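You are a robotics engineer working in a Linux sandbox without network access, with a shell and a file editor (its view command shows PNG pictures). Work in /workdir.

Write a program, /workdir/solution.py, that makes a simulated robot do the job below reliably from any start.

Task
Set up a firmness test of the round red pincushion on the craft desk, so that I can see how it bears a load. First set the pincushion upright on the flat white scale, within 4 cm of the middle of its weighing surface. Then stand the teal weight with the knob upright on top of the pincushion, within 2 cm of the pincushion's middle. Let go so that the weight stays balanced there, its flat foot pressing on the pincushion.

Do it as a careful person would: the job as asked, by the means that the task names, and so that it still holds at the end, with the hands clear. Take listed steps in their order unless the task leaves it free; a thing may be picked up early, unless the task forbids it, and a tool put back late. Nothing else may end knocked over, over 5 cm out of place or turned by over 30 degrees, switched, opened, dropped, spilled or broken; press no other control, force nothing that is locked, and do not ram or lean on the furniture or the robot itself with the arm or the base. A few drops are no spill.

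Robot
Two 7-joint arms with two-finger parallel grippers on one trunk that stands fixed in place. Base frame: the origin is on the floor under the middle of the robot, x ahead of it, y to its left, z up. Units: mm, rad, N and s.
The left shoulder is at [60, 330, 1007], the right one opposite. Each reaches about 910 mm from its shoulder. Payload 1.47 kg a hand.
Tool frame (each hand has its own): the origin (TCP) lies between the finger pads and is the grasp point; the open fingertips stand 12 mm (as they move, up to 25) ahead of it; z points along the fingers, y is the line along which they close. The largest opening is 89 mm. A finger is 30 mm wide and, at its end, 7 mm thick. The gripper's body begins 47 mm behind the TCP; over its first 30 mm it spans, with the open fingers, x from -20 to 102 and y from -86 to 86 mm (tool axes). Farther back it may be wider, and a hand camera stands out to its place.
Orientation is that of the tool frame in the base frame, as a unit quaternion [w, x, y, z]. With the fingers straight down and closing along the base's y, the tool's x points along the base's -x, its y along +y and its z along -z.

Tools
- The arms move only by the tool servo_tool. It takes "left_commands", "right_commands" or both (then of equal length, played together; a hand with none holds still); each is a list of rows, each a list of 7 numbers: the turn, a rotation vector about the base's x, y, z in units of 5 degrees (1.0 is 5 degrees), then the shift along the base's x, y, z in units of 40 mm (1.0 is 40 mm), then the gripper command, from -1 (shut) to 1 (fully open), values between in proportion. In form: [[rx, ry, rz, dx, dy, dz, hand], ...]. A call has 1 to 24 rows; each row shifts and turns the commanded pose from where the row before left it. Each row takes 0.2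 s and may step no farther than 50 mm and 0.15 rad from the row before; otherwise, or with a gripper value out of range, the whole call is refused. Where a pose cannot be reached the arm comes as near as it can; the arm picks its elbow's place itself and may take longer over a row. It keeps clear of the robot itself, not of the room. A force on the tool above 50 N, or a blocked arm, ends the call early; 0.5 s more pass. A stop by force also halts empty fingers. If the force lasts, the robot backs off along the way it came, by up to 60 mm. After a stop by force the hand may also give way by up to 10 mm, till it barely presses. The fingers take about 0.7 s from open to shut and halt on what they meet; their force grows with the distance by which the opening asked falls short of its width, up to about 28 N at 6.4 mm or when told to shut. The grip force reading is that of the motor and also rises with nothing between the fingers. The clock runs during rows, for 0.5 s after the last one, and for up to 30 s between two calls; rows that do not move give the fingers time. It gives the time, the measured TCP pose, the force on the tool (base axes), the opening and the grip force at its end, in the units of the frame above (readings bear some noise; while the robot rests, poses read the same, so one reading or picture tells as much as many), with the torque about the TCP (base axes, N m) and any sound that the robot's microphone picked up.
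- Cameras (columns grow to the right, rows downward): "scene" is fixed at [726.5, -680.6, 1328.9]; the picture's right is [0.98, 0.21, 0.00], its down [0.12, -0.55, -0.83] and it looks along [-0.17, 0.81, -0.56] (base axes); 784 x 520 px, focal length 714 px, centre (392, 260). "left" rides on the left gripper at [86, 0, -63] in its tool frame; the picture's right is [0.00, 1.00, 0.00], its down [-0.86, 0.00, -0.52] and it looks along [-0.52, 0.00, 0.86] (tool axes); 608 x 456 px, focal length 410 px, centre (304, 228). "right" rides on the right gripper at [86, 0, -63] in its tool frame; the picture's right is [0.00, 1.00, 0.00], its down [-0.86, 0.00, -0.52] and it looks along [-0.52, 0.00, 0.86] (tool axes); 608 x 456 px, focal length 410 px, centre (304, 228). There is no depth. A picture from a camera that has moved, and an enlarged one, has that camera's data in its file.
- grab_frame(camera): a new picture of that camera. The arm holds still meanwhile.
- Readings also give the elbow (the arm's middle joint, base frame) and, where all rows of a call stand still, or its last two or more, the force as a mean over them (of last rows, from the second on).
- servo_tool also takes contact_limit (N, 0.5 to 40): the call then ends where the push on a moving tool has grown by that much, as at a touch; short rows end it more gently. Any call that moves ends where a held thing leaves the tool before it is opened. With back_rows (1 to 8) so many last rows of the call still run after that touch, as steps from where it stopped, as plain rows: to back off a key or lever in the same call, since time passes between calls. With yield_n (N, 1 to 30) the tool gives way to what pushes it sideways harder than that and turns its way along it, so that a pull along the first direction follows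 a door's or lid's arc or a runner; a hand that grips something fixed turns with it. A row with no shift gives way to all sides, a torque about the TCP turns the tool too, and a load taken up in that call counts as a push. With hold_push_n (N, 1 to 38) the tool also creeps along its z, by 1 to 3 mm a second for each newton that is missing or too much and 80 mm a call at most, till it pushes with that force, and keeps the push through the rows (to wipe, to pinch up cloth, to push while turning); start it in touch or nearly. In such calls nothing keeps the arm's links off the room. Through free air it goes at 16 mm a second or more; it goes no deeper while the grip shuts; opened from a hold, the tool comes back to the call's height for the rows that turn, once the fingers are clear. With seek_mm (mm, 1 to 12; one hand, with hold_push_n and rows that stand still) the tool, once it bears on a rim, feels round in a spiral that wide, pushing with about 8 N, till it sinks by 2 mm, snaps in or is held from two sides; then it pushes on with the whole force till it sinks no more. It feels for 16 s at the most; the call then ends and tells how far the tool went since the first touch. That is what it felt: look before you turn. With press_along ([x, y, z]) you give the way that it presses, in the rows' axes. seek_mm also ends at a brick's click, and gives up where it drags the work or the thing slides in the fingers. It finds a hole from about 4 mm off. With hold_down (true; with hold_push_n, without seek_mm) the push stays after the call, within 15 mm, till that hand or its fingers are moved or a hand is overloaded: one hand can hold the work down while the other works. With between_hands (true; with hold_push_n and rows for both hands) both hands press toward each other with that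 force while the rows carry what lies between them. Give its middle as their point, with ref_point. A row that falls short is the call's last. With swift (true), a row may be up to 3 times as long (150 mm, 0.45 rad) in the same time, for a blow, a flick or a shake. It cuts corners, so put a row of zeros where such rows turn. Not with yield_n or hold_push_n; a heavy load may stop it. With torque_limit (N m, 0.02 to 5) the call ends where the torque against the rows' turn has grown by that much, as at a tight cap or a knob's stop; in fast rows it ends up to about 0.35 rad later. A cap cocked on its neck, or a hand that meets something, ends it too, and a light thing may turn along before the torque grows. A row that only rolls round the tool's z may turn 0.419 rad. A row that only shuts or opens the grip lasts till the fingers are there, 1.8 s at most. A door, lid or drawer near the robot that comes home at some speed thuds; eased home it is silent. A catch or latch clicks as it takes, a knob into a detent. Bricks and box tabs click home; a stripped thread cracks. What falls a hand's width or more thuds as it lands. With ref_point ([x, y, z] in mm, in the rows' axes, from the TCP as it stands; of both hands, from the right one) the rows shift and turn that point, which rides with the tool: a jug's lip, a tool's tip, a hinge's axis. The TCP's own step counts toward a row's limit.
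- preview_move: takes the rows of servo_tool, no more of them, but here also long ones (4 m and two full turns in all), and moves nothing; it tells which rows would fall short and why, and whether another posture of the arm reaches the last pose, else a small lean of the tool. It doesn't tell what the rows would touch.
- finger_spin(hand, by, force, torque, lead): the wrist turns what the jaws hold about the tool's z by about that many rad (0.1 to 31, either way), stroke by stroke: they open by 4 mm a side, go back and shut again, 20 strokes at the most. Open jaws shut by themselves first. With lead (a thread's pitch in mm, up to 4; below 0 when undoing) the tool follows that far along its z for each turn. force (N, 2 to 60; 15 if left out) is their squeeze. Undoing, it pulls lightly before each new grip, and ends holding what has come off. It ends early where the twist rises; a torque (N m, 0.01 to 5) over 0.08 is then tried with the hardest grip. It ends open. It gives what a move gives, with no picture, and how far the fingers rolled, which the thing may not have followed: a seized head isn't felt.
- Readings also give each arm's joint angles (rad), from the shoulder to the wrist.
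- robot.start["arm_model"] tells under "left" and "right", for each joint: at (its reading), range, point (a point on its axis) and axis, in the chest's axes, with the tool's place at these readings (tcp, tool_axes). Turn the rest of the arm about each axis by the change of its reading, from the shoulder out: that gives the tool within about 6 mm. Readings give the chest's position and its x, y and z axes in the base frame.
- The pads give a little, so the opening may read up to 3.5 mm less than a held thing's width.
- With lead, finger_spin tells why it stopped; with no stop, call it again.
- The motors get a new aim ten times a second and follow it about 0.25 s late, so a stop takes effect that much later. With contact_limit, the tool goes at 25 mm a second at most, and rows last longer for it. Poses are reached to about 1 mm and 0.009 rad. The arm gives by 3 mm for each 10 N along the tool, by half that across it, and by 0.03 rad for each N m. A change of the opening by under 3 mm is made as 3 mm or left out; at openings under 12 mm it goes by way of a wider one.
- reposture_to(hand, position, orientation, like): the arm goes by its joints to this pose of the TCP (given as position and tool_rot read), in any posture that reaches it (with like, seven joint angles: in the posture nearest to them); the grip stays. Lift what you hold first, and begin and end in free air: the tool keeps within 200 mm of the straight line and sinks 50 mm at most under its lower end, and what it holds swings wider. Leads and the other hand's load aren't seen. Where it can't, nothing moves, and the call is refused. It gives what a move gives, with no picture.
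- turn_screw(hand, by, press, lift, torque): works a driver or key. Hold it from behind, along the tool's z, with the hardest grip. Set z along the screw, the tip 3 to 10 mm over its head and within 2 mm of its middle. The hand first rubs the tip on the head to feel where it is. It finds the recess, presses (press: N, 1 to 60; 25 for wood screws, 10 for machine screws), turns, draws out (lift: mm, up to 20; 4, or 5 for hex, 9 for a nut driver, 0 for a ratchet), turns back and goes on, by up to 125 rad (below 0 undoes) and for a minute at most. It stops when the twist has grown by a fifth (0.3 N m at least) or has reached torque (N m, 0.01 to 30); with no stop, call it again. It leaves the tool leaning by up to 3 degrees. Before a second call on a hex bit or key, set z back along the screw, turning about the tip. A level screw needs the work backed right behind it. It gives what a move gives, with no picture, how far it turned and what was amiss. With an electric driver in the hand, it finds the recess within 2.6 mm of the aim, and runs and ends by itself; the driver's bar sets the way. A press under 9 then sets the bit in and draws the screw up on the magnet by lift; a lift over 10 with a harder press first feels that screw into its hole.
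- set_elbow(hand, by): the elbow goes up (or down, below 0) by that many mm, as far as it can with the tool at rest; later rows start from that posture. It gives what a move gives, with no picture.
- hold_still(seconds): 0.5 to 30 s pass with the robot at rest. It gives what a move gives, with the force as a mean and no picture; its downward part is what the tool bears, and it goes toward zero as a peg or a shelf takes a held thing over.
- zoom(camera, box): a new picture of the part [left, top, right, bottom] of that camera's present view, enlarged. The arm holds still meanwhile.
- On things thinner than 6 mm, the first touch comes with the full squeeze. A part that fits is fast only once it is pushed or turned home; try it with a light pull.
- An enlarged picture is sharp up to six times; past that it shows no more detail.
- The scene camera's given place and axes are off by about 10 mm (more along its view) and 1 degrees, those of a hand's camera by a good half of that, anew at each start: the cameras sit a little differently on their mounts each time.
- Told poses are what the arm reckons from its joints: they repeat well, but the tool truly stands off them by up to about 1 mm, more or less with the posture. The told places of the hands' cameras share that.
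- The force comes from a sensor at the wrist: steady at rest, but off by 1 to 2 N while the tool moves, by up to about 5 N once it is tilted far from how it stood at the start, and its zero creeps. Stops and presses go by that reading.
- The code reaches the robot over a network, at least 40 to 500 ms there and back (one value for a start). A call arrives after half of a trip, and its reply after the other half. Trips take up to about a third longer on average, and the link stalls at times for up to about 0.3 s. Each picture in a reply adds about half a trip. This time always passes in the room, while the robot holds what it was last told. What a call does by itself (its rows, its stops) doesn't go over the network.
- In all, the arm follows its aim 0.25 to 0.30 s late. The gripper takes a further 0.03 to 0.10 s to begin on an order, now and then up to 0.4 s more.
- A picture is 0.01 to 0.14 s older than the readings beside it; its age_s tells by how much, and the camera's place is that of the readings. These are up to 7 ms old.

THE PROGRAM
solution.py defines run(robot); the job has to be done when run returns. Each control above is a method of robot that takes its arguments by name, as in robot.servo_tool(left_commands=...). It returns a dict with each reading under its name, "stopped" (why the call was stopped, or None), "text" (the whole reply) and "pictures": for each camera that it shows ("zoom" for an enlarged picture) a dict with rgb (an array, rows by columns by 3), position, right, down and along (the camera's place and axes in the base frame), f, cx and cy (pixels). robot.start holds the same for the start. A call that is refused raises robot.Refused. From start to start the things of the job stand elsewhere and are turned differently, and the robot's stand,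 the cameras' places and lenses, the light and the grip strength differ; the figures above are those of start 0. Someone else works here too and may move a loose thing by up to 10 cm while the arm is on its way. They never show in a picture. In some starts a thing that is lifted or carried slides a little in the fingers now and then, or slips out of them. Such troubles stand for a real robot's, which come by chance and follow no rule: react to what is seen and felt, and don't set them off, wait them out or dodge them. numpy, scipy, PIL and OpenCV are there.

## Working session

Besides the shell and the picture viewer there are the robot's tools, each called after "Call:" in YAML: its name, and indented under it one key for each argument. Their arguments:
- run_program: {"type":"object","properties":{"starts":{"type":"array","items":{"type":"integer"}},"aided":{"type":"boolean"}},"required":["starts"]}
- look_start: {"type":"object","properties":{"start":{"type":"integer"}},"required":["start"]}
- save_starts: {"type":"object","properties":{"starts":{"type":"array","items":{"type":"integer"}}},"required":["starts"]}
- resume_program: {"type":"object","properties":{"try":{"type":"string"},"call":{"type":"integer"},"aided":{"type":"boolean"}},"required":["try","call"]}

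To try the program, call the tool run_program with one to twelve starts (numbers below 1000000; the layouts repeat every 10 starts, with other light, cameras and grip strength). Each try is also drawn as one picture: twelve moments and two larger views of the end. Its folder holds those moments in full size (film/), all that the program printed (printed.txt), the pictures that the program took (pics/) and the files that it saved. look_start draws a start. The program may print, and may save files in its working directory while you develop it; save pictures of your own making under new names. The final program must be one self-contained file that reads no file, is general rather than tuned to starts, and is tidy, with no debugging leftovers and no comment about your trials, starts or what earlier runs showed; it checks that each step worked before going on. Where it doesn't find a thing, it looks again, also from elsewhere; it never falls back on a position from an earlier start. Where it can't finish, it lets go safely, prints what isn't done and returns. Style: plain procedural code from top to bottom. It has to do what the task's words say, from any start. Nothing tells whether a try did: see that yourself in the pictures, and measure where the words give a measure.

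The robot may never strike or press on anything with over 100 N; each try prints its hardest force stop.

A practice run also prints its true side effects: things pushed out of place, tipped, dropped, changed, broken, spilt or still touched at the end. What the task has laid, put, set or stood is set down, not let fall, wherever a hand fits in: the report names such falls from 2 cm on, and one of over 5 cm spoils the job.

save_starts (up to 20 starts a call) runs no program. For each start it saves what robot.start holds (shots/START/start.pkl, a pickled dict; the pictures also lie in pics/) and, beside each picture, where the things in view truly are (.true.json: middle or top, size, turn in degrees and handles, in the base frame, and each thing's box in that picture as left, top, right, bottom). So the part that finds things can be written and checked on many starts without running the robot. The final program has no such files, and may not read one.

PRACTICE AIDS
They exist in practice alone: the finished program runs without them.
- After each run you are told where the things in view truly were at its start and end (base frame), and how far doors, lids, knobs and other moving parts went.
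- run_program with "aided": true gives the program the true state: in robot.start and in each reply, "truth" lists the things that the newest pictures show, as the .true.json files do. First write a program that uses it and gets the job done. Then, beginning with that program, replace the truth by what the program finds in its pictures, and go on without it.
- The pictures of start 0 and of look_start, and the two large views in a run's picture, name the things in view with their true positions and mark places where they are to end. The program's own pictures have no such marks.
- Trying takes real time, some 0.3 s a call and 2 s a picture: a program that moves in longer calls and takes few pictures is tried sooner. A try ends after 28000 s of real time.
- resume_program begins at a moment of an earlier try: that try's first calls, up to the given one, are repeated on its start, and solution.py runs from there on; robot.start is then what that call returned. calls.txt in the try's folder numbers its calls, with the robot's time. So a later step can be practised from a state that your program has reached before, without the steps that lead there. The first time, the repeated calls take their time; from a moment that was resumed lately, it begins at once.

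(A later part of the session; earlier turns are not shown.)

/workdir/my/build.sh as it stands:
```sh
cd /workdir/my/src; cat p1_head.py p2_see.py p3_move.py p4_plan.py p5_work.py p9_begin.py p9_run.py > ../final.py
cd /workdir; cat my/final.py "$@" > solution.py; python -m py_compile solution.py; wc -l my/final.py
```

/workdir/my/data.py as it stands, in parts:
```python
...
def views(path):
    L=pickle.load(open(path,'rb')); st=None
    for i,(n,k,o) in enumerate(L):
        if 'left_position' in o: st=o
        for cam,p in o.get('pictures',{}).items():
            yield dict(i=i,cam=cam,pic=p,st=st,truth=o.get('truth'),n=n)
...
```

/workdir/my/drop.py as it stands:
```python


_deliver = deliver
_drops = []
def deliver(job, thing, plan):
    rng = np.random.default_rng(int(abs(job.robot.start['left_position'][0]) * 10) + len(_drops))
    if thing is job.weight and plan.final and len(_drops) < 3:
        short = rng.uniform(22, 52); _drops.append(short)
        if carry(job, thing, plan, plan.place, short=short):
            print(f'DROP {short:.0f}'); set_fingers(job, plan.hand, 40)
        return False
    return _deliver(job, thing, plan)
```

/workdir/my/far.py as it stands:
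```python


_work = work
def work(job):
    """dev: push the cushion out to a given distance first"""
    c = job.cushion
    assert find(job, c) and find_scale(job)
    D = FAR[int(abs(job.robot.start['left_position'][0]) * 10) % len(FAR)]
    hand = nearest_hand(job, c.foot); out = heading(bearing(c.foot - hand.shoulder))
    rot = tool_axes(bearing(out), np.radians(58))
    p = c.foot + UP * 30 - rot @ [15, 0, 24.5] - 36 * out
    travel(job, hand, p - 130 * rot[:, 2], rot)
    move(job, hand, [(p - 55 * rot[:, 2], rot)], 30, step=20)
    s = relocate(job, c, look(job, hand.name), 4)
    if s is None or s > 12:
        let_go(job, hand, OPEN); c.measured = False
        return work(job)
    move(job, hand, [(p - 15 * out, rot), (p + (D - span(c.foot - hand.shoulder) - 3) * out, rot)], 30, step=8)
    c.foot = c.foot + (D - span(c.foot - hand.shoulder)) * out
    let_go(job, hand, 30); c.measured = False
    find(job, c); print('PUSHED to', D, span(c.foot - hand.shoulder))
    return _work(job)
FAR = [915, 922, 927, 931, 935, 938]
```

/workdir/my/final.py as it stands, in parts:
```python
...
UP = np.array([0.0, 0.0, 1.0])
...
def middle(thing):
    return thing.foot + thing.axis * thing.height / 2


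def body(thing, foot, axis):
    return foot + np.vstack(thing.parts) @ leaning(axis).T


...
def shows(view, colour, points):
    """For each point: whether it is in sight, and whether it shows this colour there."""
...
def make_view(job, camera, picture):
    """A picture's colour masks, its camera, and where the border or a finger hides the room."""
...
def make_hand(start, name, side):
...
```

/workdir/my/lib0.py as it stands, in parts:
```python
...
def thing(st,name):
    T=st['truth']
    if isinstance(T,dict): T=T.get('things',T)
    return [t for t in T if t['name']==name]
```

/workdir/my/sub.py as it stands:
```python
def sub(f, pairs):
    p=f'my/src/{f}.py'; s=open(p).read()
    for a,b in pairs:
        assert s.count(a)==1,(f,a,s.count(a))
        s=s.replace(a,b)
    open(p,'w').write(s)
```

```bash
cd /workdir && python - <<'E'
import sys; sys.path.insert(0,'my')
from sub import sub
sub('p2_see',[('''def notice(job, view, busy=None):''','''def fills_place(thing, view):
    """Whether the thing's colour fills the place where it was measured, whatever its outline looks like."""
    core = middle(thing) + 0.8 * (body(thing, thing.foot, thing.axis) - middle(thing))
    return np.mean(shows(view, thing.colour, core)[1]) > 0.75


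def notice(job, view, busy=None):''')])
sub('p5_work',[('''    if shift is None or shift > 12:
''','''    if not (fills_place(thing, view) if shift is None else shift < 12):
'''),
('''        thing.foot, thing.axis = position + rotation @ grip.pad - UP * grip.height, UP
''','''        thing.foot, thing.axis = position + rotation @ grip.pad - UP * grip.height, UP
    else:
        job.missed.append(plan.pick)
''')])
sub('p4_plan',[('''def first_feasible(job, plans):
    """The first of the plans whose poses the arm's own preview passes."""
    for plan in plans[:8]:
''','''def misses_with(job, pick):
    """How often a grip in this pose has come to nothing."""
    return sum(np.allclose(pick.position, old.position, atol=6) and np.allclose(pick.rotation, old.rotation, atol=0.1)
               for old in job.missed)


def first_feasible(job, plans):
    """The first of the plans whose poses the arm's own preview passes; those that have missed come last."""
    for plan in sorted(plans, key=lambda plan: misses_with(job, plan.pick))[:8]:
''')])
sub('p9_begin',[('''    return Record(robot=robot, readings=robot.start, views=[], desk=None, scale=None, busy=None, cushion_set=False,
                  hands=[make_hand(robot.start, "left", 1), make_hand(robot.start, "right", -1)],
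                  cushion=cushion, weight=weight, things=[cushion, weight, other])
''','''    return Record(robot=robot, readings=robot.start, views=[], missed=[], busy=None, cushion_set=False,
                  hands=[make_hand(robot.start, "left", 1), make_hand(robot.start, "right", -1)],
                  desk=None, scale=None, cushion=cushion, weight=weight, things=[cushion, weight, other])
''')])
E
bash my/build.sh my/dbg.py my/far.py; grep -n "missed\|fills_place" my/final.py; grep -v swing runs/017_start18/trace.txt | cut -c1-170 | sed -n 14,50p
```

```text
1054 my/final.py
378:def fills_place(thing, view):
808:               for old in job.missed)
812:    """The first of the plans whose poses the arm's own preview passes; those that have missed come last."""
850:    if not (fills_place(thing, view) if shift is None else shift < 12):
950:        job.missed.append(plan.pick)
1020:    return Record(robot=robot, readings=robot.start, views=[], missed=[], busy=None, cushion_set=False,
[65s #45] locate_in_pair red True [663.  38. 794.] lean 96 dir 154
[65s #46] first_feasible 4 plans #0 left tilt [-26.  -5.   0.]->[-26.  65.  -0.] left 166 merit 75 53 to [634.  52. 791.]
[71s #51] relocate red 1.8 [662.  39. 795.]
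[76s #53] pick_up True w 56.4 f 13.6
[83s #57] set_down True [0.5, 0.2, 5.5]
[94s #65] locate_in_pair red True [636.  51. 805.] lean 180 dir -180
[94s #65] locate_in_pair teal True [707. -44. 761.] lean 0 dir 0
[97s #67] match_scale [700. 240. 776.] 90 in 0.94 out 0.82
[100s #69] first_feasible 12 plans #0 right tilt [180. -35.   0.]->[25. 65.  0.] left 80 merit 51 72 to [630. -62. 802.]
[106s #73] relocate red None [636.  51. 805.]
[106s #73] pick_up False w 88.8 f 0.1
[115s #80] locate_in_pair red True [634.  51. 804.] lean 180 dir -180
[115s #80] locate_in_pair teal False [707. -44. 761.] lean 0 dir 0
[120s #83] match_scale [700. 240. 776.] 90 in 0.93 out 0.83
[128s #90] locate_in_pair teal True [707. -45. 760.] lean 0 dir 0
[128s #90] locate_in_pair yellow True [ 700. -130.  762.] lean 0 dir 0
[132s #93] first_feasible 12 plans #0 right tilt [ 0. 65.  0.]->[ 75. -25.   0.] left 90 merit 67 66 to [609. -88. 805.]
[138s #97] relocate red 2.6 [636.  51. 806.]
[143s #99] pick_up True w 57.6 f 13.4
[147s #101] hangs_low False [624.  23. 804.]
[155s #103] set_down True [-0.9, 0.4, 1.0]
[164s #111] locate_in_pair red True [610. -67. 792.] lean 89 dir -103
[164s #111] locate_in_pair teal True [705. -45. 760.] lean 0 dir 0
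[164s #111] locate_in_pair yellow False [ 700. -130.  762.] lean 0 dir 0
[170s #115] match_scale [700. 240. 776.] 90 in 0.94 out 0.82
[170s #116] first_feasible 37 plans #0 left tilt [-103.   -5.    0.]->[-36.  65.   0.] left 19 merit 53 75 to [610. -67. 793.]
REFUSED reposture_to it found no way there; nothing moved
[179s #121] relocate red 2.3 [612. -67. 793.]
[184s #123] pick_up True w 57.2 f 13.2
[194s #127] set_down True [-0.1, 0.2, 6.9]
[204s #134] locate_in_pair red True [611. -68. 760.] lean 0 dir 0
[204s #134] locate_in_pair teal True [707. -45. 762.] lean 0 dir 0
[204s #134] locate_in_pair yellow True [ 700. -129.  762.] lean 0 dir 0
[206s #136] match_scale [700. 240. 776.] 90 in 0.94 out 0.82
[206s #137] first_feasible 17 plans #0 left tilt [-36.  30.   0.]->[-10.  30.   0.] left 0 merit 75 75 to [700. 222. 810.]
[211s #141] relocate red 1.0 [610. -67. 760.]
[215s #143] pick_up True w 59.2 f 9.3
```

Call:
run_program:
  starts: [9,29,22,12]

```text
start 9: the program ran to its end; ended at 172 s after 101 calls; force stops 0; side effects: none; picture: runs/018_start9/film.png
truly, at the start (base frame, mm): pincushion middle [898.0, -147.0, 784.0], turned 146.0 degrees; yarn scale pan top [748.0, 82.0, 778.0], turned -180.0 degrees; pattern weight middle [732.0, -356.0, 779.0], turned 171.0 degrees; yarn scale tare button middle [693.0, 186.0, 779.0], slid to -0.0 (shut 0.0, open 2.0); yarn scale middle [748.0, 100.0, 769.0], turned -180.0 degrees
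truly, at the end (base frame, mm): pincushion middle [747.0, 80.0, 802.0], turned 166.0 degrees; yarn scale pan top [748.0, 82.0, 778.0], turned -180.0 degrees; pattern weight middle [748.0, 80.0, 845.0], turned -157.0 degrees
truly, parts that move: yarn scale tare button slides from 0 (shut) to 2 (open) mm: -0 at the start, -0 to -0 on the way, -0 at the end; pin tin lid turns from 0 (shut) to 105 (open) degrees: -0 at the start, -0 to -0 on the way, -0 at the end; bus tin lid turns from 0 (shut) to 105 (open) degrees: -0 at the start, -0 to -0 on the way, -0 at the end
PUSHED to 931 918.3817907165077
Done: the pincushion stands on the scale, and the teal weight on the pincushion.

start 29: the program ran to its end; ended at 161 s after 103 calls; force stops 0; side effects: none; picture: runs/018_start29/film.png
truly, at the start (base frame, mm): pincushion middle [898.0, -147.0, 784.0], turned 146.0 degrees; yarn scale pan top [748.0, 82.0, 778.0], turned 180.0 degrees; pattern weight middle [732.0, -356.0, 779.0], turned 171.0 degrees; yarn scale tare button middle [693.0, 186.0, 779.0], slid to -0.0 (shut 0.0, open 2.0); pattern weight middle [748.0, -270.0, 779.0], turned 0.0 degrees; yarn scale middle [748.0, 100.0, 769.0], turned 180.0 degrees
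truly, at the end (base frame, mm): pincushion middle [752.0, 82.0, 802.0], turned 166.0 degrees; yarn scale pan top [748.0, 82.0, 778.0], turned -180.0 degrees; pattern weight middle [752.0, 82.0, 845.0], turned -157.0 degrees
truly, parts that move: yarn scale tare button slides from 0 (shut) to 2 (open) mm: -0 at the start, -0 to -0 on the way, -0 at the end; pin tin lid turns from 0 (shut) to 105 (open) degrees: -0 at the start, -0 to -0 on the way, -0 at the end; bus tin lid turns from 0 (shut) to 105 (open) degrees: -0 at the start, -0 to -0 on the way, -0 at the end
PUSHED to 922 914.8301885184368
Done: the pincushion stands on the scale, and the teal weight on the pincushion.

start 22: the program ran to its end; ended at 288 s after 179 calls; force stops 0; side effects: none; picture: runs/018_start22/film.png
truly, at the start (base frame, mm): pincushion middle [868.0, -145.0, 784.0], turned -10.0 degrees; yarn scale pan top [630.0, 132.0, 778.0], turned -180.0 degrees; pattern weight middle [601.0, -18.0, 779.0], turned -166.0 degrees; yarn scale tare button middle [575.0, 236.0, 779.0], slid to -0.0 (shut 0.0, open 2.0); pattern weight middle [630.0, -220.0, 779.0], turned 0.0 degrees; yarn scale middle [630.0, 150.0, 769.0], turned -180.0 degrees
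truly, at the end (base frame, mm): pincushion middle [968.0, -125.0, 784.0], turned -3.0 degrees; yarn scale pan top [630.0, 132.0, 778.0], turned -180.0 degrees; pattern weight middle [601.0, -18.0, 779.0], turned -166.0 degrees; yarn scale tare button middle [575.0, 236.0, 779.0], slid to -0.0 (shut 0.0, open 2.0); pattern weight middle [630.0, -220.0, 779.0], turned 0.0 degrees; yarn scale middle [630.0, 150.0, 769.0], turned -180.0 degrees
truly, parts that move: yarn scale tare button slides from 0 (shut) to 2 (open) mm: -0 at the start, -0 to -0 on the way, -0 at the end
PUSHED to 938 928.2937522660137
Not done: the pincushion is not known to stand on the scale, and the teal weight is not known to stand on the pincushion: no hand can take the pincushion to the scale.

start 12: the program ran to its end; ended at 207 s after 141 calls; force stops 0; side effects: none; picture: runs/018_start12/film.png
truly, at the start (base frame, mm): pincushion middle [868.0, -145.0, 784.0], turned -10.0 degrees; yarn scale pan top [630.0, 132.0, 778.0], turned -180.0 degrees; pattern weight middle [601.0, -18.0, 779.0], turned -166.0 degrees; yarn scale tare button middle [575.0, 236.0, 779.0], slid to -0.0 (shut 0.0, open 2.0); pattern weight middle [630.0, -220.0, 779.0], turned 0.0 degrees; yarn scale middle [630.0, 150.0, 769.0], turned -180.0 degrees
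truly, at the end (base frame, mm): pincushion middle [637.0, 138.0, 802.0], turned 16.0 degrees; yarn scale pan top [630.0, 132.0, 778.0], turned 180.0 degrees; pattern weight middle [638.0, 138.0, 845.0], turned -152.0 degrees; yarn scale tare button middle [575.0, 236.0, 779.0], slid to -0.0 (shut 0.0, open 2.0); pattern weight middle [630.0, -220.0, 779.0], turned 0.0 degrees; yarn scale middle [630.0, 150.0, 769.0], turned 180.0 degrees
truly, parts that move: yarn scale tare button slides from 0 (shut) to 2 (open) mm: -0 at the start, -0 to -0 on the way, -0 at the end
PUSHED to 927 918.9293879715423
The pincushion is no longer where it was; looking again.
The teal weight slipped out of the hand; looking for it.
Done: the pincushion stands on the scale, and the teal weight on the pincushion.
```

```bash
cd /workdir && grep -v swing runs/018_start22/trace.txt | cut -c1-170; grep -v swing runs/018_start9/trace.txt | cut -c1-170 | head -20
```

```text
[0s #0] match_scale [650. 165. 788.] -87 in 0.89 out 0.41
[15s #9] locate_in_pair red True [ 866. -144.  758.] lean 0 dir 0
[18s #12] match_scale [630. 150. 776.] -90 in 0.92 out 0.53
[25s #16] relocate red 2.2 [ 868. -145.  757.]
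[43s #26] locate_in_pair red True [ 964. -121.  756.] lean 0 dir 0
[47s #29] match_scale [630. 150. 776.] 90 in 0.93 out 0.49
[47s #29] first_feasible 0 plans none
[47s #29] first_feasible 0 plans none
[47s #30] first_feasible 2 plans #0 right tilt [13. 58. -0.]->[13. 58. -0.] left 0 merit 48 75 to [ 849. -148.  795.]
[58s #34] relocate red 1.9 [ 965. -122.  758.]
[63s #36] pick_up True w 51.7 f 1.2
[64s #37] move right [57. 13. -2.] stopped in row 3 (right hand): the held thing left the tool;
[78s #48] locate_in_pair red True [ 964. -121.  756.] lean 0 dir 0
[82s #51] match_scale [630. 150. 776.] 90 in 0.92 out 0.52
[82s #51] first_feasible 0 plans none
[82s #51] first_feasible 0 plans none
[82s #52] first_feasible 3 plans #0 right tilt [13. 58.  0.]->[13. 58.  0.] left 0 merit 47 75 to [ 849. -148.  795.]
[93s #56] relocate red 2.4 [ 966. -122.  758.]
[98s #58] pick_up True w 51.7 f 1.4
[99s #59] move right [56. 13.  0.] stopped in row 3 (right hand): the held thing left the tool;
[110s #69] locate_in_pair red True [ 964. -123.  757.] lean 0 dir 0
[114s #72] match_scale [630. 145. 776.] 90 in 0.93 out 0.50
[114s #72] first_feasible 0 plans none
[114s #72] first_feasible 0 plans none
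[114s #73] first_feasible 2 plans #0 right tilt [13. 58. -0.]->[13. 58. -0.] left 0 merit 48 75 to [ 849. -150.  795.]
[124s #77] relocate red 1.6 [ 966. -123.  758.]
[129s #79] pick_up True w 51.1 f 1.1
[145s #90] locate_in_pair red True [ 965. -124.  757.] lean 0 dir 0
[148s #93] match_scale [630. 145. 776.] 90 in 0.93 out 0.49
[148s #93] first_feasible 0 plans none
[148s #93] first_feasible 0 plans none
[148s #94] first_feasible 2 plans #0 right tilt [13. 58.  0.]->[13. 58.  0.] left 0 merit 47 75 to [ 849. -151.  795.]
[160s #99] relocate red 2.0 [ 967. -124.  757.]
[165s #101] pick_up True w 51.7 f 1.2
[166s #102] move right [59. 13. -2.] stopped in row 2 (right hand): the held thing left the tool;
[177s #112] locate_in_pair red True [ 966. -125.  757.] lean 0 dir 0
[180s #115] match_scale [630. 145. 776.] 90 in 0.93 out 0.51
[180s #115] first_feasible 0 plans none
[180s #115] first_feasible 0 plans none
[180s #116] first_feasible 2 plans #0 right tilt [13. 58. -0.]->[13. 58. -0.] left 0 merit 47 75 to [ 850. -151.  795.]
[191s #120] relocate red 1.5 [ 967. -125.  758.]
[196s #122] pick_up True w 51.1 f 0.9
[210s #133] locate_in_pair red True [ 967. -126.  756.] lean 0 dir 0
[214s #136] match_scale [630. 145. 776.] 90 in 0.93 out 0.47
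[214s #136] first_feasible 0 plans none
[214s #136] first_feasible 0 plans none
[214s #137] first_feasible 1 plans #0 right tilt [13. 58. -0.]->[13. 58. -0.] left 0 merit 47 75 to [ 850. -152.  794.]
[224s #141] relocate red 2.6 [ 968. -126.  758.]
[229s #143] pick_up True w 51.1 f 0.8
[244s #154] locate_in_pair red True [ 967. -125.  756.] lean 0 dir 0
[248s #157] match_scale [630. 150. 776.] 90 in 0.92 out 0.47
[248s #157] first_feasible 0 plans none
[248s #157] first_feasible 0 plans none
[248s #158] first_feasible 1 plans #0 right tilt [13. 58.  0.]->[13. 58.  0.] left 0 merit 47 75 to [ 850. -151.  794.]
[258s #162] relocate red 2.5 [ 968. -125.  758.]
[263s #164] pick_up True w 51.1 f 0.1
[278s #175] locate_in_pair red True [ 967. -125.  756.] lean 0 dir 0
[281s #178] match_scale [630. 150. 776.] 90 in 0.92 out 0.48
[281s #178] first_feasible 0 plans none
[281s #178] first_feasible 0 plans none
[281s #178] first_feasible 0 plans none
[0s #0] match_scale [750.  90. 754.] -87 in 0.95 out 0.66
[16s #8] locate_in_pair red True [ 896. -149.  756.] lean 0 dir 0
[20s #11] match_scale [745.  95. 774.] -90 in 0.92 out 0.89
[27s #15] relocate red 1.9 [ 898. -149.  757.]
[46s #27] locate_in_pair red True [ 957. -134.  756.] lean 0 dir 0
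[50s #30] match_scale [745.  95. 774.] 90 in 0.93 out 0.89
[50s #30] first_feasible 0 plans none
[50s #30] first_feasible 0 plans none
[50s #31] first_feasible 12 plans #0 right tilt [12. 58.  0.]->[12. 58.  0.] left 0 merit 47 40 to [ 851. -157.  794.]
[61s #35] relocate red 2.2 [ 959. -134.  757.]
[67s #37] pick_up True w 54.3 f 8.9
[84s #48] locate_in_pair red True [ 886. -149.  757.] lean 0 dir 0
[87s #51] match_scale [745.  95. 774.] 90 in 0.93 out 0.89
[87s #52] first_feasible 6 plans #0 right tilt [12. 50. -0.]->[31. 50.  0.] left 0 merit 75 75 to [745.  77. 808.]
[94s #56] relocate red 2.3 [ 888. -149.  758.]
[100s #58] pick_up True w 58.1 f 7.8
[103s #60] hangs_low False [840. -74. 803.]
[111s #64] set_down True [1.2, 0.3, 2.7]
[120s #71] locate_in_pair red True [745.  78. 775.] lean 0 dir 0
[122s #73] match_scale [745.  95. 774.] 90 in 0.77 out 0.89
```

View /workdir/runs/018_start22/film.png

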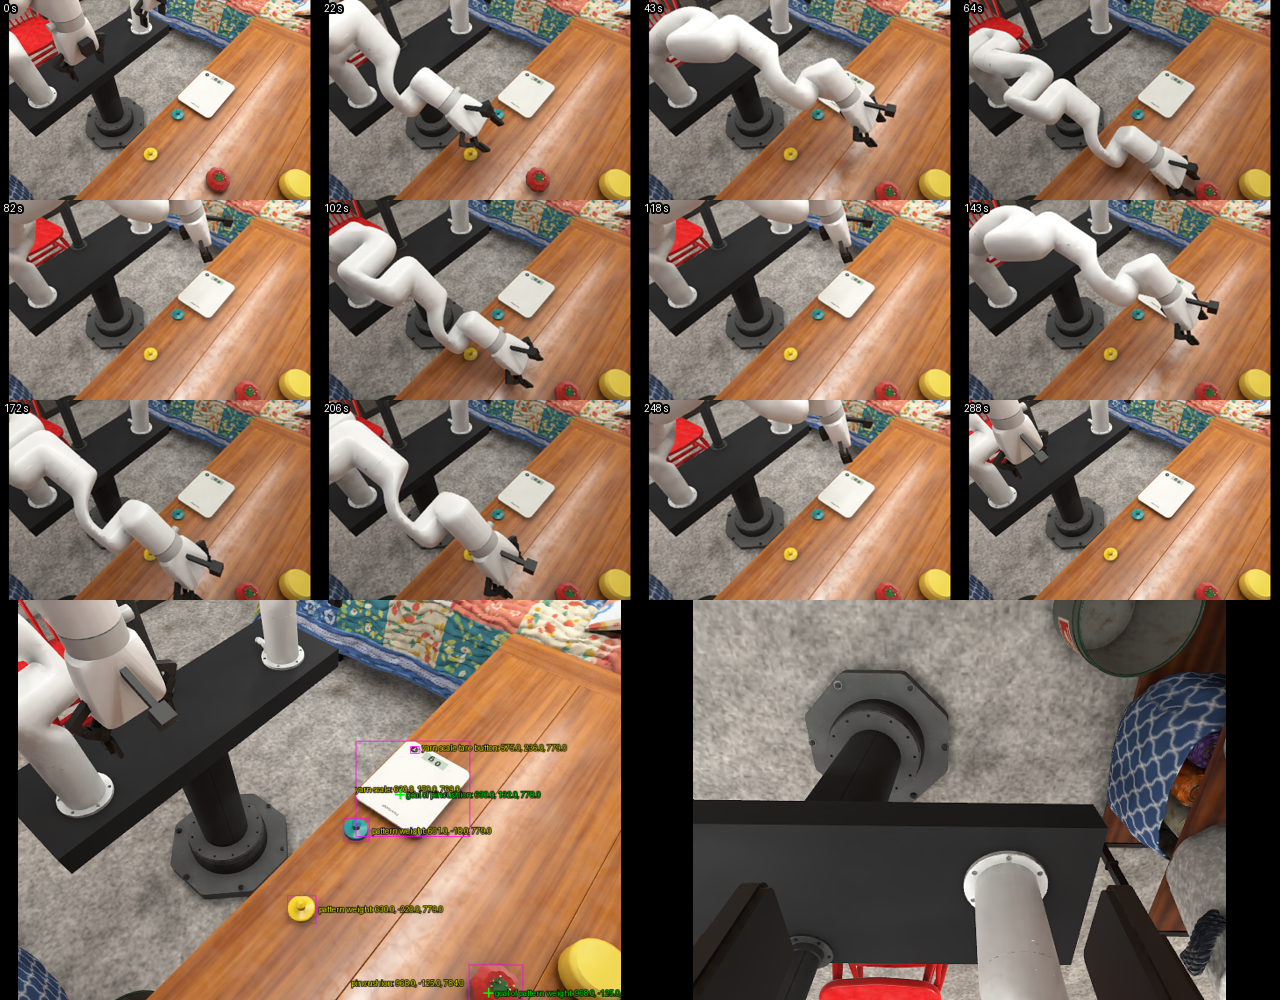

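```bash
cd /workdir && cat > my/low.py <<'E'


_pick = pick_up
_once = []
def pick_up(job, thing, plan):
    """dev: the first grip of the pincushion sits 13 mm higher than the program believes"""
    if thing is job.cushion and not _once:
        plan.pick.position = plan.pick.position + 13 * UP
        ok = _pick(job, thing, plan)
        plan.pick.position = plan.pick.position - 13 * UP
        if ok:
            _once.append(1); print('HIGH GRIP')
            plan.load = plan.load + 13 * UP @ plan.pick.rotation
            plan.origin.position = plan.origin.position - 13 * UP
        return ok
    return _pick(job, thing, plan)
def survey(job):
    for camera in ('left', 'right'): make_view(job, camera, job.robot.start['pictures'][camera])
_over = overviews
def overviews(job):
    g = _over(job); next(g); job.views.pop()
    yield from g
E
bash my/build.sh my/dbg.py my/low.py
```

```text
1054 my/final.py
```

Call:
run_program:
  starts: [1,4,6,2,7]

```text
start 1: the program ran to its end; ended at 98 s after 70 calls; force stops 0; side effects: none; picture: runs/019_start1/film.png
truly, at the start (base frame, mm): pincushion middle [867.0, -17.0, 784.0], turned 11.0 degrees; yarn scale pan top [700.0, 295.0, 778.0], turned -180.0 degrees; pattern weight middle [633.0, 153.0, 779.0], turned -106.0 degrees; yarn scale tare button middle [645.0, 399.0, 779.0], slid to -0.0 (shut 0.0, open 2.0); yarn scale middle [700.0, 313.0, 769.0], turned -180.0 degrees; pattern weight middle [700.0, -57.0, 779.0], turned 0.0 degrees
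truly, at the end (base frame, mm): pincushion middle [704.0, 297.0, 802.0], turned 31.0 degrees; pattern weight middle [703.0, 297.0, 845.0], turned -91.0 degrees; yarn scale tare button middle [645.0, 399.0, 779.0], slid to -0.0 (shut 0.0, open 2.0)
truly, parts that move: yarn scale tare button slides from 0 (shut) to 2 (open) mm: -0 at the start, -0 to -0 on the way, -0 at the end
HIGH GRIP
Done: the pincushion stands on the scale, and the teal weight on the pincushion.

start 4: the program ran to its end; ended at 97 s after 64 calls; force stops 0; side effects: none; picture: runs/019_start4/film.png
truly, at the start (base frame, mm): pincushion middle [556.0, 737.0, 784.0], turned -38.0 degrees; yarn scale pan top [452.0, 638.0, 778.0], turned -135.0 degrees; pattern weight middle [501.0, 325.0, 779.0], turned 146.0 degrees; yarn scale middle [439.0, 651.0, 769.0], turned -135.0 degrees; yarn scale tare button middle [340.0, 673.0, 779.0], slid to -0.0 (shut 0.0, open 2.0); pattern weight middle [701.0, 389.0, 779.0], turned 45.0 degrees
truly, at the end (base frame, mm): pincushion middle [455.0, 639.0, 802.0], turned -38.0 degrees; yarn scale pan top [452.0, 638.0, 778.0], turned -135.0 degrees; pattern weight middle [456.0, 640.0, 845.0], turned -174.0 degrees
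truly, parts that move: yarn scale tare button slides from 0 (shut) to 2 (open) mm: -0 at the start, -0 to -0 on the way, -0 at the end
HIGH GRIP
Done: the pincushion stands on the scale, and the teal weight on the pincushion.

start 6: the program ran to its end; ended at 138 s after 97 calls; force stops 0; side effects: none; picture: runs/019_start6/film.png
truly, at the start (base frame, mm): pincushion middle [841.0, -79.0, 784.0], turned 115.0 degrees; yarn scale pan top [824.0, 132.0, 778.0], turned -180.0 degrees; pattern weight middle [770.0, -298.0, 779.0], turned 138.0 degrees; yarn scale tare button middle [769.0, 236.0, 779.0], slid to -0.0 (shut 0.0, open 2.0); yarn scale middle [824.0, 150.0, 769.0], turned -180.0 degrees
truly, at the end (base frame, mm): pincushion middle [822.0, 133.0, 802.0], turned 135.0 degrees; yarn scale pan top [824.0, 132.0, 778.0], turned -180.0 degrees; pattern weight middle [822.0, 134.0, 845.0], turned 167.0 degrees
truly, parts that move: yarn scale tare button slides from 0 (shut) to 2 (open) mm: -0 at the start, -0 to -0 on the way, -0 at the end
HIGH GRIP
Done: the pincushion stands on the scale, and the teal weight on the pincushion.

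start 2: the program ran to its end; ended at 142 s after 108 calls; force stops 0; side effects: none; picture: runs/019_start2/film.png
truly, at the start (base frame, mm): pincushion middle [868.0, -145.0, 784.0], turned -10.0 degrees; yarn scale pan top [630.0, 132.0, 778.0], turned -180.0 degrees; pattern weight middle [601.0, -18.0, 779.0], turned -166.0 degrees; yarn scale tare button middle [575.0, 236.0, 779.0], slid to -0.0 (shut 0.0, open 2.0); yarn scale middle [630.0, 150.0, 769.0], turned -180.0 degrees; pattern weight middle [630.0, -220.0, 779.0], turned 0.0 degrees
truly, at the end (base frame, mm): pincushion middle [632.0, 131.0, 802.0], turned 4.0 degrees; pattern weight middle [632.0, 129.0, 845.0], turned -152.0 degrees; yarn scale tare button middle [575.0, 236.0, 779.0], slid to -0.0 (shut 0.0, open 2.0); pattern weight middle [630.0, -220.0, 779.0], turned 0.0 degrees; yarn scale middle [630.0, 150.0, 769.0], turned -180.0 degrees
truly, parts that move: yarn scale tare button slides from 0 (shut) to 2 (open) mm: -0 at the start, -0 to -0 on the way, -0 at the end
HIGH GRIP
The pincushion has slid in the fingers and might catch on an edge; gripping it anew.
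The pincushion is no longer where it was; looking again.
Done: the pincushion stands on the scale, and the teal weight on the pincushion.

start 7: the program ran to its end; ended at 100 s after 70 calls; force stops 0; side effects: none; picture: runs/019_start7/film.png
truly, at the start (base frame, mm): pincushion middle [764.0, -108.0, 784.0], turned 48.0 degrees; yarn scale pan top [750.0, 54.0, 778.0], turned -180.0 degrees; pattern weight middle [667.0, -200.0, 779.0], turned 163.0 degrees; pattern weight middle [750.0, -298.0, 779.0], turned 0.0 degrees; yarn scale tare button middle [695.0, 158.0, 779.0], slid to -0.0 (shut 0.0, open 2.0); yarn scale middle [750.0, 72.0, 769.0], turned -180.0 degrees
truly, at the end (base frame, mm): pincushion middle [750.0, 53.0, 802.0], turned 44.0 degrees; pattern weight middle [751.0, 52.0, 845.0], turned -178.0 degrees
truly, parts that move: yarn scale tare button slides from 0 (shut) to 2 (open) mm: -0 at the start, -0 to -0 on the way, -0 at the end
HIGH GRIP
Done: the pincushion stands on the scale, and the teal weight on the pincushion.
```

```bash
cd /workdir && sed -i 's/if carry(job, thing, plan, plan.place, short=short):/if carry(job, plan, low_way(job, thing, plan, plan.place, short=short)):/; s/len(_drops) < 3/len(_drops) < 2/; s/uniform(22, 52)/uniform(15, 60)/' my/drop.py && bash my/build.sh my/dbg.py my/drop.py
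```

```text
1054 my/final.py
```

Call:
run_program:
  starts: [10,11,12,13,14,15,16,18,19]

```text
start 10: the program ran to its end; ended at 269 s after 191 calls; force stops 0; side effects: none; picture: runs/020_start10/film.png
truly, at the start (base frame, mm): pincushion middle [852.0, -33.0, 784.0], turned -71.0 degrees; yarn scale pan top [700.0, 115.0, 778.0], turned 180.0 degrees; pattern weight middle [618.0, -213.0, 779.0], turned 168.0 degrees; yarn scale tare button middle [645.0, 219.0, 779.0], slid to -0.0 (shut 0.0, open 2.0); pattern weight middle [700.0, -237.0, 779.0], turned 0.0 degrees; yarn scale middle [700.0, 133.0, 769.0], turned 180.0 degrees
truly, at the end (base frame, mm): pincushion middle [698.0, 115.0, 802.0], turned -56.0 degrees; yarn scale pan top [700.0, 115.0, 778.0], turned 180.0 degrees; pattern weight middle [697.0, 116.0, 845.0], turned 148.0 degrees; yarn scale tare button middle [645.0, 219.0, 779.0], slid to -0.0 (shut 0.0, open 2.0)
truly, parts that move: yarn scale tare button slides from 0 (shut) to 2 (open) mm: -0 at the start, -0 to -0 on the way, -0 at the end
The teal weight slipped out of the hand; looking for it.
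The teal weight slipped out of the hand; looking for it.
The teal weight slipped out of the hand; looking for it.
The teal weight slipped out of the hand; looking for it.
The teal weight slipped out of the hand; looking for it.
The teal weight slipped out of the hand; looking for it.
Done: the pincushion stands on the scale, and the teal weight on the pincushion.

start 11: the program ran to its end; ended at 178 s after 134 calls; force stops 0; side effects: none; picture: runs/020_start11/film.png
truly, at the start (base frame, mm): pincushion middle [867.0, -17.0, 784.0], turned 11.0 degrees; yarn scale pan top [700.0, 295.0, 778.0], turned -180.0 degrees; pattern weight middle [633.0, 153.0, 779.0], turned -106.0 degrees; pattern weight middle [700.0, -57.0, 779.0], turned 0.0 degrees; yarn scale tare button middle [645.0, 399.0, 779.0], slid to -0.0 (shut 0.0, open 2.0); yarn scale middle [700.0, 313.0, 769.0], turned -180.0 degrees
truly, at the end (base frame, mm): pincushion middle [703.0, 298.0, 802.0], turned 28.0 degrees; pattern weight middle [703.0, 298.0, 845.0], turned -89.0 degrees; yarn scale tare button middle [645.0, 399.0, 779.0], slid to -0.0 (shut 0.0, open 2.0)
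truly, parts that move: yarn scale tare button slides from 0 (shut) to 2 (open) mm: -0 at the start, -0 to -0 on the way, -0 at the end
The pincushion is no longer where it was; looking again.
DROP 17
The teal weight slipped out of the hand; looking for it.
DROP 44
The teal weight slipped out of the hand; looking for it.
Done: the pincushion stands on the scale, and the teal weight on the pincushion.

start 12: the program ran to its end; ended at 218 s after 148 calls; force stops 0; side effects: none; picture: runs/020_start12/film.png
truly, at the start (base frame, mm): pincushion middle [868.0, -145.0, 784.0], turned -10.0 degrees; yarn scale pan top [630.0, 132.0, 778.0], turned -180.0 degrees; pattern weight middle [601.0, -18.0, 779.0], turned -166.0 degrees; yarn scale tare button middle [575.0, 236.0, 779.0], slid to -0.0 (shut 0.0, open 2.0); pattern weight middle [630.0, -220.0, 779.0], turned 0.0 degrees; yarn scale middle [630.0, 150.0, 769.0], turned -180.0 degrees
truly, at the end (base frame, mm): pincushion middle [631.0, 133.0, 802.0], turned 17.0 degrees; pattern weight middle [632.0, 132.0, 845.0], turned -113.0 degrees; yarn scale tare button middle [575.0, 236.0, 779.0], slid to -0.0 (shut 0.0, open 2.0); pattern weight middle [630.0, -220.0, 779.0], turned 0.0 degrees; yarn scale middle [630.0, 150.0, 769.0], turned 180.0 degrees
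truly, parts that move: yarn scale tare button slides from 0 (shut) to 2 (open) mm: -0 at the start, -0 to -0 on the way, -0 at the end
The teal weight slipped out of the hand; looking for it.
DROP 39
The teal weight slipped out of the hand; looking for it.
The teal weight slipped out of the hand; looking for it.
Done: the pincushion stands on the scale, and the teal weight on the pincushion.

start 13: the program ran to its end; ended at 255 s after 185 calls; force stops 0; side effects: none; picture: runs/020_start13/film.png
truly, at the start (base frame, mm): pincushion middle [805.0, -59.0, 784.0], turned 144.0 degrees; yarn scale pan top [700.0, 136.0, 778.0], turned -180.0 degrees; pattern weight middle [678.0, -306.0, 779.0], turned 64.0 degrees; pattern weight middle [700.0, -216.0, 779.0], turned 0.0 degrees; yarn scale tare button middle [645.0, 240.0, 779.0], slid to -0.0 (shut 0.0, open 2.0)
truly, at the end (base frame, mm): pincushion middle [703.0, 138.0, 802.0], turned 161.0 degrees; yarn scale pan top [700.0, 136.0, 778.0], turned -180.0 degrees; pattern weight middle [705.0, 138.0, 845.0], turned 51.0 degrees; yarn scale tare button middle [645.0, 240.0, 779.0], slid to -0.0 (shut 0.0, open 2.0)
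truly, parts that move: yarn scale tare button slides from 0 (shut) to 2 (open) mm: -0 at the start, -0 to -0 on the way, -0 at the end
DROP 51
The teal weight slipped out of the hand; looking for it.
DROP 58
The teal weight slipped out of the hand; looking for it.
Done: the pincushion stands on the scale, and the teal weight on the pincushion.

start 14: the program ran to its end; ended at 177 s after 103 calls; force stops 0; side effects: none; picture: runs/020_start14/film.png
truly, at the start (base frame, mm): pincushion middle [556.0, 737.0, 784.0], turned -38.0 degrees; yarn scale pan top [452.0, 638.0, 778.0], turned -135.0 degrees; pattern weight middle [501.0, 325.0, 779.0], turned 146.0 degrees; yarn scale middle [439.0, 651.0, 769.0], turned -135.0 degrees; yarn scale tare button middle [340.0, 673.0, 779.0], slid to -0.0 (shut 0.0, open 2.0); pattern weight middle [701.0, 389.0, 779.0], turned 45.0 degrees
truly, at the end (base frame, mm): pincushion middle [450.0, 655.0, 802.0], turned -38.0 degrees; pattern weight middle [451.0, 654.0, 845.0], turned -111.0 degrees
truly, parts that move: yarn scale tare button slides from 0 (shut) to 2 (open) mm: -0 at the start, -0 to -0 on the way, -0 at the end
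The pincushion is no longer where it was; looking again.
DROP 59
The teal weight slipped out of the hand; looking for it.
DROP 27
The teal weight slipped out of the hand; looking for it.
Done: the pincushion stands on the scale, and the teal weight on the pincushion.

start 15: the program ran to its end; ended at 136 s after 106 calls; force stops 0; side effects: none; picture: runs/020_start15/film.png
truly, at the start (base frame, mm): pincushion middle [805.0, -96.0, 784.0], turned 111.0 degrees; yarn scale pan top [844.0, 82.0, 778.0], turned -180.0 degrees; pattern weight middle [667.0, -269.0, 779.0], turned -148.0 degrees; yarn scale tare button middle [789.0, 186.0, 779.0], slid to -0.0 (shut 0.0, open 2.0)
truly, at the end (base frame, mm): pincushion middle [843.0, 82.0, 802.0], turned 118.0 degrees; pattern weight middle [843.0, 81.0, 845.0], turned -131.0 degrees
truly, parts that move: yarn scale tare button slides from 0 (shut) to 2 (open) mm: -0 at the start, -0 to -0 on the way, -0 at the end; pin tin lid turns from 0 (shut) to 105 (open) degrees: -0 at the start, -0 to -0 on the way, -0 at the end
The teal weight slipped out of the hand; looking for it.
DROP 18
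The teal weight slipped out of the hand; looking for it.
Done: the pincushion stands on the scale, and the teal weight on the pincushion.

start 16: the program ran to its end; ended at 329 s after 212 calls; force stops 0; side effects: none; picture: runs/020_start16/film.png
truly, at the start (base frame, mm): pincushion middle [841.0, -79.0, 784.0], turned 115.0 degrees; yarn scale pan top [824.0, 132.0, 778.0], turned -180.0 degrees; pattern weight middle [770.0, -298.0, 779.0], turned 138.0 degrees; yarn scale tare button middle [769.0, 236.0, 779.0], slid to -0.0 (shut 0.0, open 2.0); yarn scale middle [824.0, 150.0, 769.0], turned -180.0 degrees
truly, at the end (base frame, mm): pincushion middle [822.0, 131.0, 802.0], turned 139.0 degrees; yarn scale pan top [824.0, 132.0, 778.0], turned -180.0 degrees; pattern weight middle [823.0, 131.0, 845.0], turned 143.0 degrees
truly, parts that move: yarn scale tare button slides from 0 (shut) to 2 (open) mm: -0 at the start, -0 to -0 on the way, -0 at the end; pin tin lid turns from 0 (shut) to 105 (open) degrees: -0 at the start, -0 to -0 on the way, -0 at the end; bus tin lid turns from 0 (shut) to 105 (open) degrees: -0 at the start, -0 to -0 on the way, -0 at the end
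The pincushion is no longer where it was; looking again.
DROP 29
The teal weight slipped out of the hand; looking for it.
DROP 49
The teal weight slipped out of the hand; looking for it.
The teal weight slipped out of the hand; looking for it.
Done: the pincushion stands on the scale, and the teal weight on the pincushion.

start 18: the program ran to its end; ended at 140 s after 107 calls; force stops 0; side effects: weight tipped; weight was dropped, not set down; picture: runs/020_start18/film.png
truly, at the start (base frame, mm): pincushion middle [813.0, 66.0, 784.0], turned 149.0 degrees; yarn scale pan top [700.0, 223.0, 778.0], turned 180.0 degrees; pattern weight middle [707.0, -44.0, 779.0], turned -92.0 degrees; yarn scale tare button middle [645.0, 327.0, 779.0], slid to -0.0 (shut 0.0, open 2.0); yarn scale middle [700.0, 241.0, 769.0], turned 180.0 degrees
truly, at the end (base frame, mm): pincushion middle [666.0, 41.0, 784.0], turned 158.0 degrees; yarn scale pan top [700.0, 223.0, 778.0], turned 180.0 degrees; pattern weight middle [736.0, 142.0, 797.0], turned 141.0 degrees; yarn scale tare button middle [645.0, 327.0, 779.0], slid to -0.0 (shut 0.0, open 2.0)
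truly, parts that move: yarn scale tare button slides from 0 (shut) to 2 (open) mm: -0 at the start, -0 to -0 on the way, -0 at the end
The teal weight is no longer where it was; looking again.
DROP 39
The teal weight slipped out of the hand; looking for it.
Not done: the pincushion is not known to stand on the scale, and the teal weight is not known to stand on the pincushion: no hand can take the pincushion to the scale.

start 19: the program ran to its end; ended at 171 s after 116 calls; force stops 0; side effects: none; picture: runs/020_start19/film.png
truly, at the start (base frame, mm): pincushion middle [898.0, -147.0, 784.0], turned 146.0 degrees; yarn scale pan top [748.0, 82.0, 778.0], turned -180.0 degrees; pattern weight middle [732.0, -356.0, 779.0], turned 171.0 degrees; pattern weight middle [748.0, -270.0, 779.0], turned 0.0 degrees; yarn scale tare button middle [693.0, 186.0, 779.0], slid to -0.0 (shut 0.0, open 2.0); yarn scale middle [748.0, 100.0, 769.0], turned -180.0 degrees
truly, at the end (base frame, mm): pincushion middle [750.0, 77.0, 802.0], turned 165.0 degrees; pattern weight middle [750.0, 77.0, 845.0], turned -162.0 degrees
truly, parts that move: yarn scale tare button slides from 0 (shut) to 2 (open) mm: -0 at the start, -0 to -0 on the way, -0 at the end; pin tin lid turns from 0 (shut) to 105 (open) degrees: -0 at the start, -0 to -0 on the way, -0 at the end
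The pincushion is no longer where it was; looking again.
DROP 20
The teal weight slipped out of the hand; looking for it.
DROP 45
The teal weight slipped out of the hand; looking for it.
Done: the pincushion stands on the scale, and the teal weight on the pincushion.
```

```bash
cd /workdir && python - <<'E'
import glob,re,os
for d in sorted(glob.glob('runs/0[012]*')):
    if not os.path.exists(d+'/trace.txt'): continue
    p=open(d+'/printed.txt').read()
    out=[]
    for l in open(d+'/trace.txt'):
        m=re.search(r'\[(\d+)s.*pick_up True w ([\d.]+)',l)
        if m: out.append(('| W' if float(m[2])<30 else '| C')+f'@{m[1]}')
        m=re.search(r'(set_down|lower\w*) (True|False) \[.*, (-?[\d.]+)\]',l)
        if m: out.append(m[3])
        m=re.search(r'left the tool',l) or re.search('the held thing',l)
        if m: out.append('LOST'+re.search(r'row (\d+)',l)[1])
    if 'slip' in p or 'slid' in p: print(d[5:],p.count('DROP'),' '.join(out))
E
grep -v swing runs/020_start18/trace.txt | cut -c1-170 | tail -32
```

```text
006_start0 0 | C@39 0.4 | C@71 0.4 | W@106 LOST7 | W@140 LOST10 | W@173 2.8
008_start26 0 | C@40 2.8 | C@96 1.7 | W@137 LOST5 | W@176 LOST22 | W@209 1.9
009_start5 3 | C@65 2.4 | C@98 3.6 | W@141 | C@189 4.2 | C@233 -1.0 | W@273 | W@304 | C@348 2.3 | C@394 -2.9 | W@436 1.8
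009_start7 3 | C@46 3.5 | W@83 | W@106 | W@125 | W@146 2.3
012_start10 0 | C@60 | C@110 12.1 | W@148 LOST5 | W@180 2.0
013_start12 0 | C@59 LOST22 | C@125 0.8 | C@163 5.6 | C@199 2.8 | W@232 LOST5 | W@261 2.6
013_start16 0 | C@76 | C@115 3.2 | C@148 5.5 | W@190 LOST6 | W@228 LOST19 | W@267 LOST7 | W@292 2.2
013_start21 0 | C@76 | C@108 LOST13 | C@138 3.3 | W@176 3.4
015_start30 0 | C@61 0.4 | W@106 LOST18 | W@137 4.7
015_start31 0 | C@41 | C@75 3.3 | W@120 LOST5 | W@146 0.4
015_start39 0 | C@32 0.6 | W@70 LOST5 | W@98 LOST14 | W@125 LOST8 | W@156 LOST11 | W@184 2.2
018_start12 0 | C@65 | C@113 2.1 | W@158 LOST5 | W@186 2.4
019_start2 0 | C@39 11.9 | C@88 4.3 | W@122 2.4
020_start10 0 | C@32 3.1 | W@68 LOST5 | W@98 LOST9 | W@129 LOST5 | W@160 LOST7 | W@190 LOST5 | W@220 LOST8 | W@247 2.4
020_start11 2 | C@54 | C@82 1.4 | W@119 | W@141 | W@161 2.3
020_start12 1 | C@29 3.0 | W@73 LOST8 | W@98 | C@129 2.1 | W@170 LOST5 | W@197 1.6
020_start13 2 | C@28 3.9 | W@61 | C@99 0.4 | W@136 | C@196 2.1 | W@235 1.8
020_start14 2 | C@53 3.7 | W@97 | W@127 | W@155 2.7
020_start15 1 | C@32 2.1 | W@71 LOST18 | W@101 | W@120 3.3
020_start16 2 | C@58 4.6 | W@100 | W@149 | W@189 7.6 | C@235 4.5 | W@276 LOST7 | W@306 3.7
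020_start18 1 | C@29 1.8 | W@88 | C@113 0.4
020_start19 2 | C@56 2.9 | W@100 | W@132 | W@152 1.7
[15s #9] locate_in_pair red True [814.  66. 759.] lean 0 dir 0
[18s #12] match_scale [700. 240. 777.] -90 in 0.93 out 0.81
[18s #13] first_feasible 14 plans #0 left tilt [-19.  30.  -0.]->[-10.  30.   0.] left 0 merit 75 75 to [700. 222. 811.]
[24s #17] relocate red 1.5 [812.  66. 760.]
[29s #19] pick_up True w 60.0 f 9.4
[36s #23] set_down True [1.3, 0.0, 1.8]
[43s #30] locate_in_pair red True [703. 221. 775.] lean 0 dir 0
[45s #32] match_scale [700. 240. 777.] 90 in 0.77 out 0.83
[52s #39] locate_in_pair teal True [708. -44. 760.] lean 0 dir 0
[52s #39] locate_in_pair yellow True [ 700. -129.  761.] lean 0 dir 0
[52s #40] first_feasible 16 plans #0 left tilt [-30.  30.  -0.]->[-10.  30.   0.] left 0 merit 75 75 to [701. 222. 871.]
[58s #46] relocate teal 58.0 [766. -43. 760.]
[58s #46] pick_up False w 40.4 f 0.0
[66s #52] locate_in_pair red True [704. 222. 776.] lean 0 dir 0
[68s #54] match_scale [700. 240. 777.] 90 in 0.77 out 0.84
[76s #62] locate_in_pair teal True [783. -42. 760.] lean 0 dir 0
[76s #62] locate_in_pair yellow True [ 701. -130.  764.] lean 13 dir 103
[76s #63] first_feasible 14 plans #0 left tilt [-27.  35.   0.]->[-10.  35.   0.] left 0 merit 75 75 to [699. 222. 872.]
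[83s #68] relocate teal 1.0 [782. -42. 761.]
[88s #70] pick_up True w 18.8 f 20.6
[100s #78] locate_in_pair red True [704. 221. 776.] lean 0 dir 0
[100s #78] locate_in_pair teal True [730. 155. 805.] lean 128 dir -64
[103s #80] match_scale [700. 245. 777.] 90 in 0.73 out 0.84
[103s #81] first_feasible 1 plans none
[103s #82] first_feasible 11 plans #0 left tilt [-25.  30.   0.]->[-26.  30.   0.] left 0 merit 70 75 to [664.  41. 793.]
[108s #86] relocate red 1.2 [703. 222. 776.]
[113s #88] pick_up True w 60.4 f 10.6
[120s #90] set_down True [-0.1, -0.0, 0.4]
[130s #99] locate_in_pair red True [667.  40. 760.] lean 0 dir 0
[132s #101] match_scale [700. 245. 777.] 90 in 0.89 out 0.84
[136s #105] locate_in_pair teal True [730. 156. 804.] lean 126 dir -64
[136s #106] first_feasible 1 plans none
```

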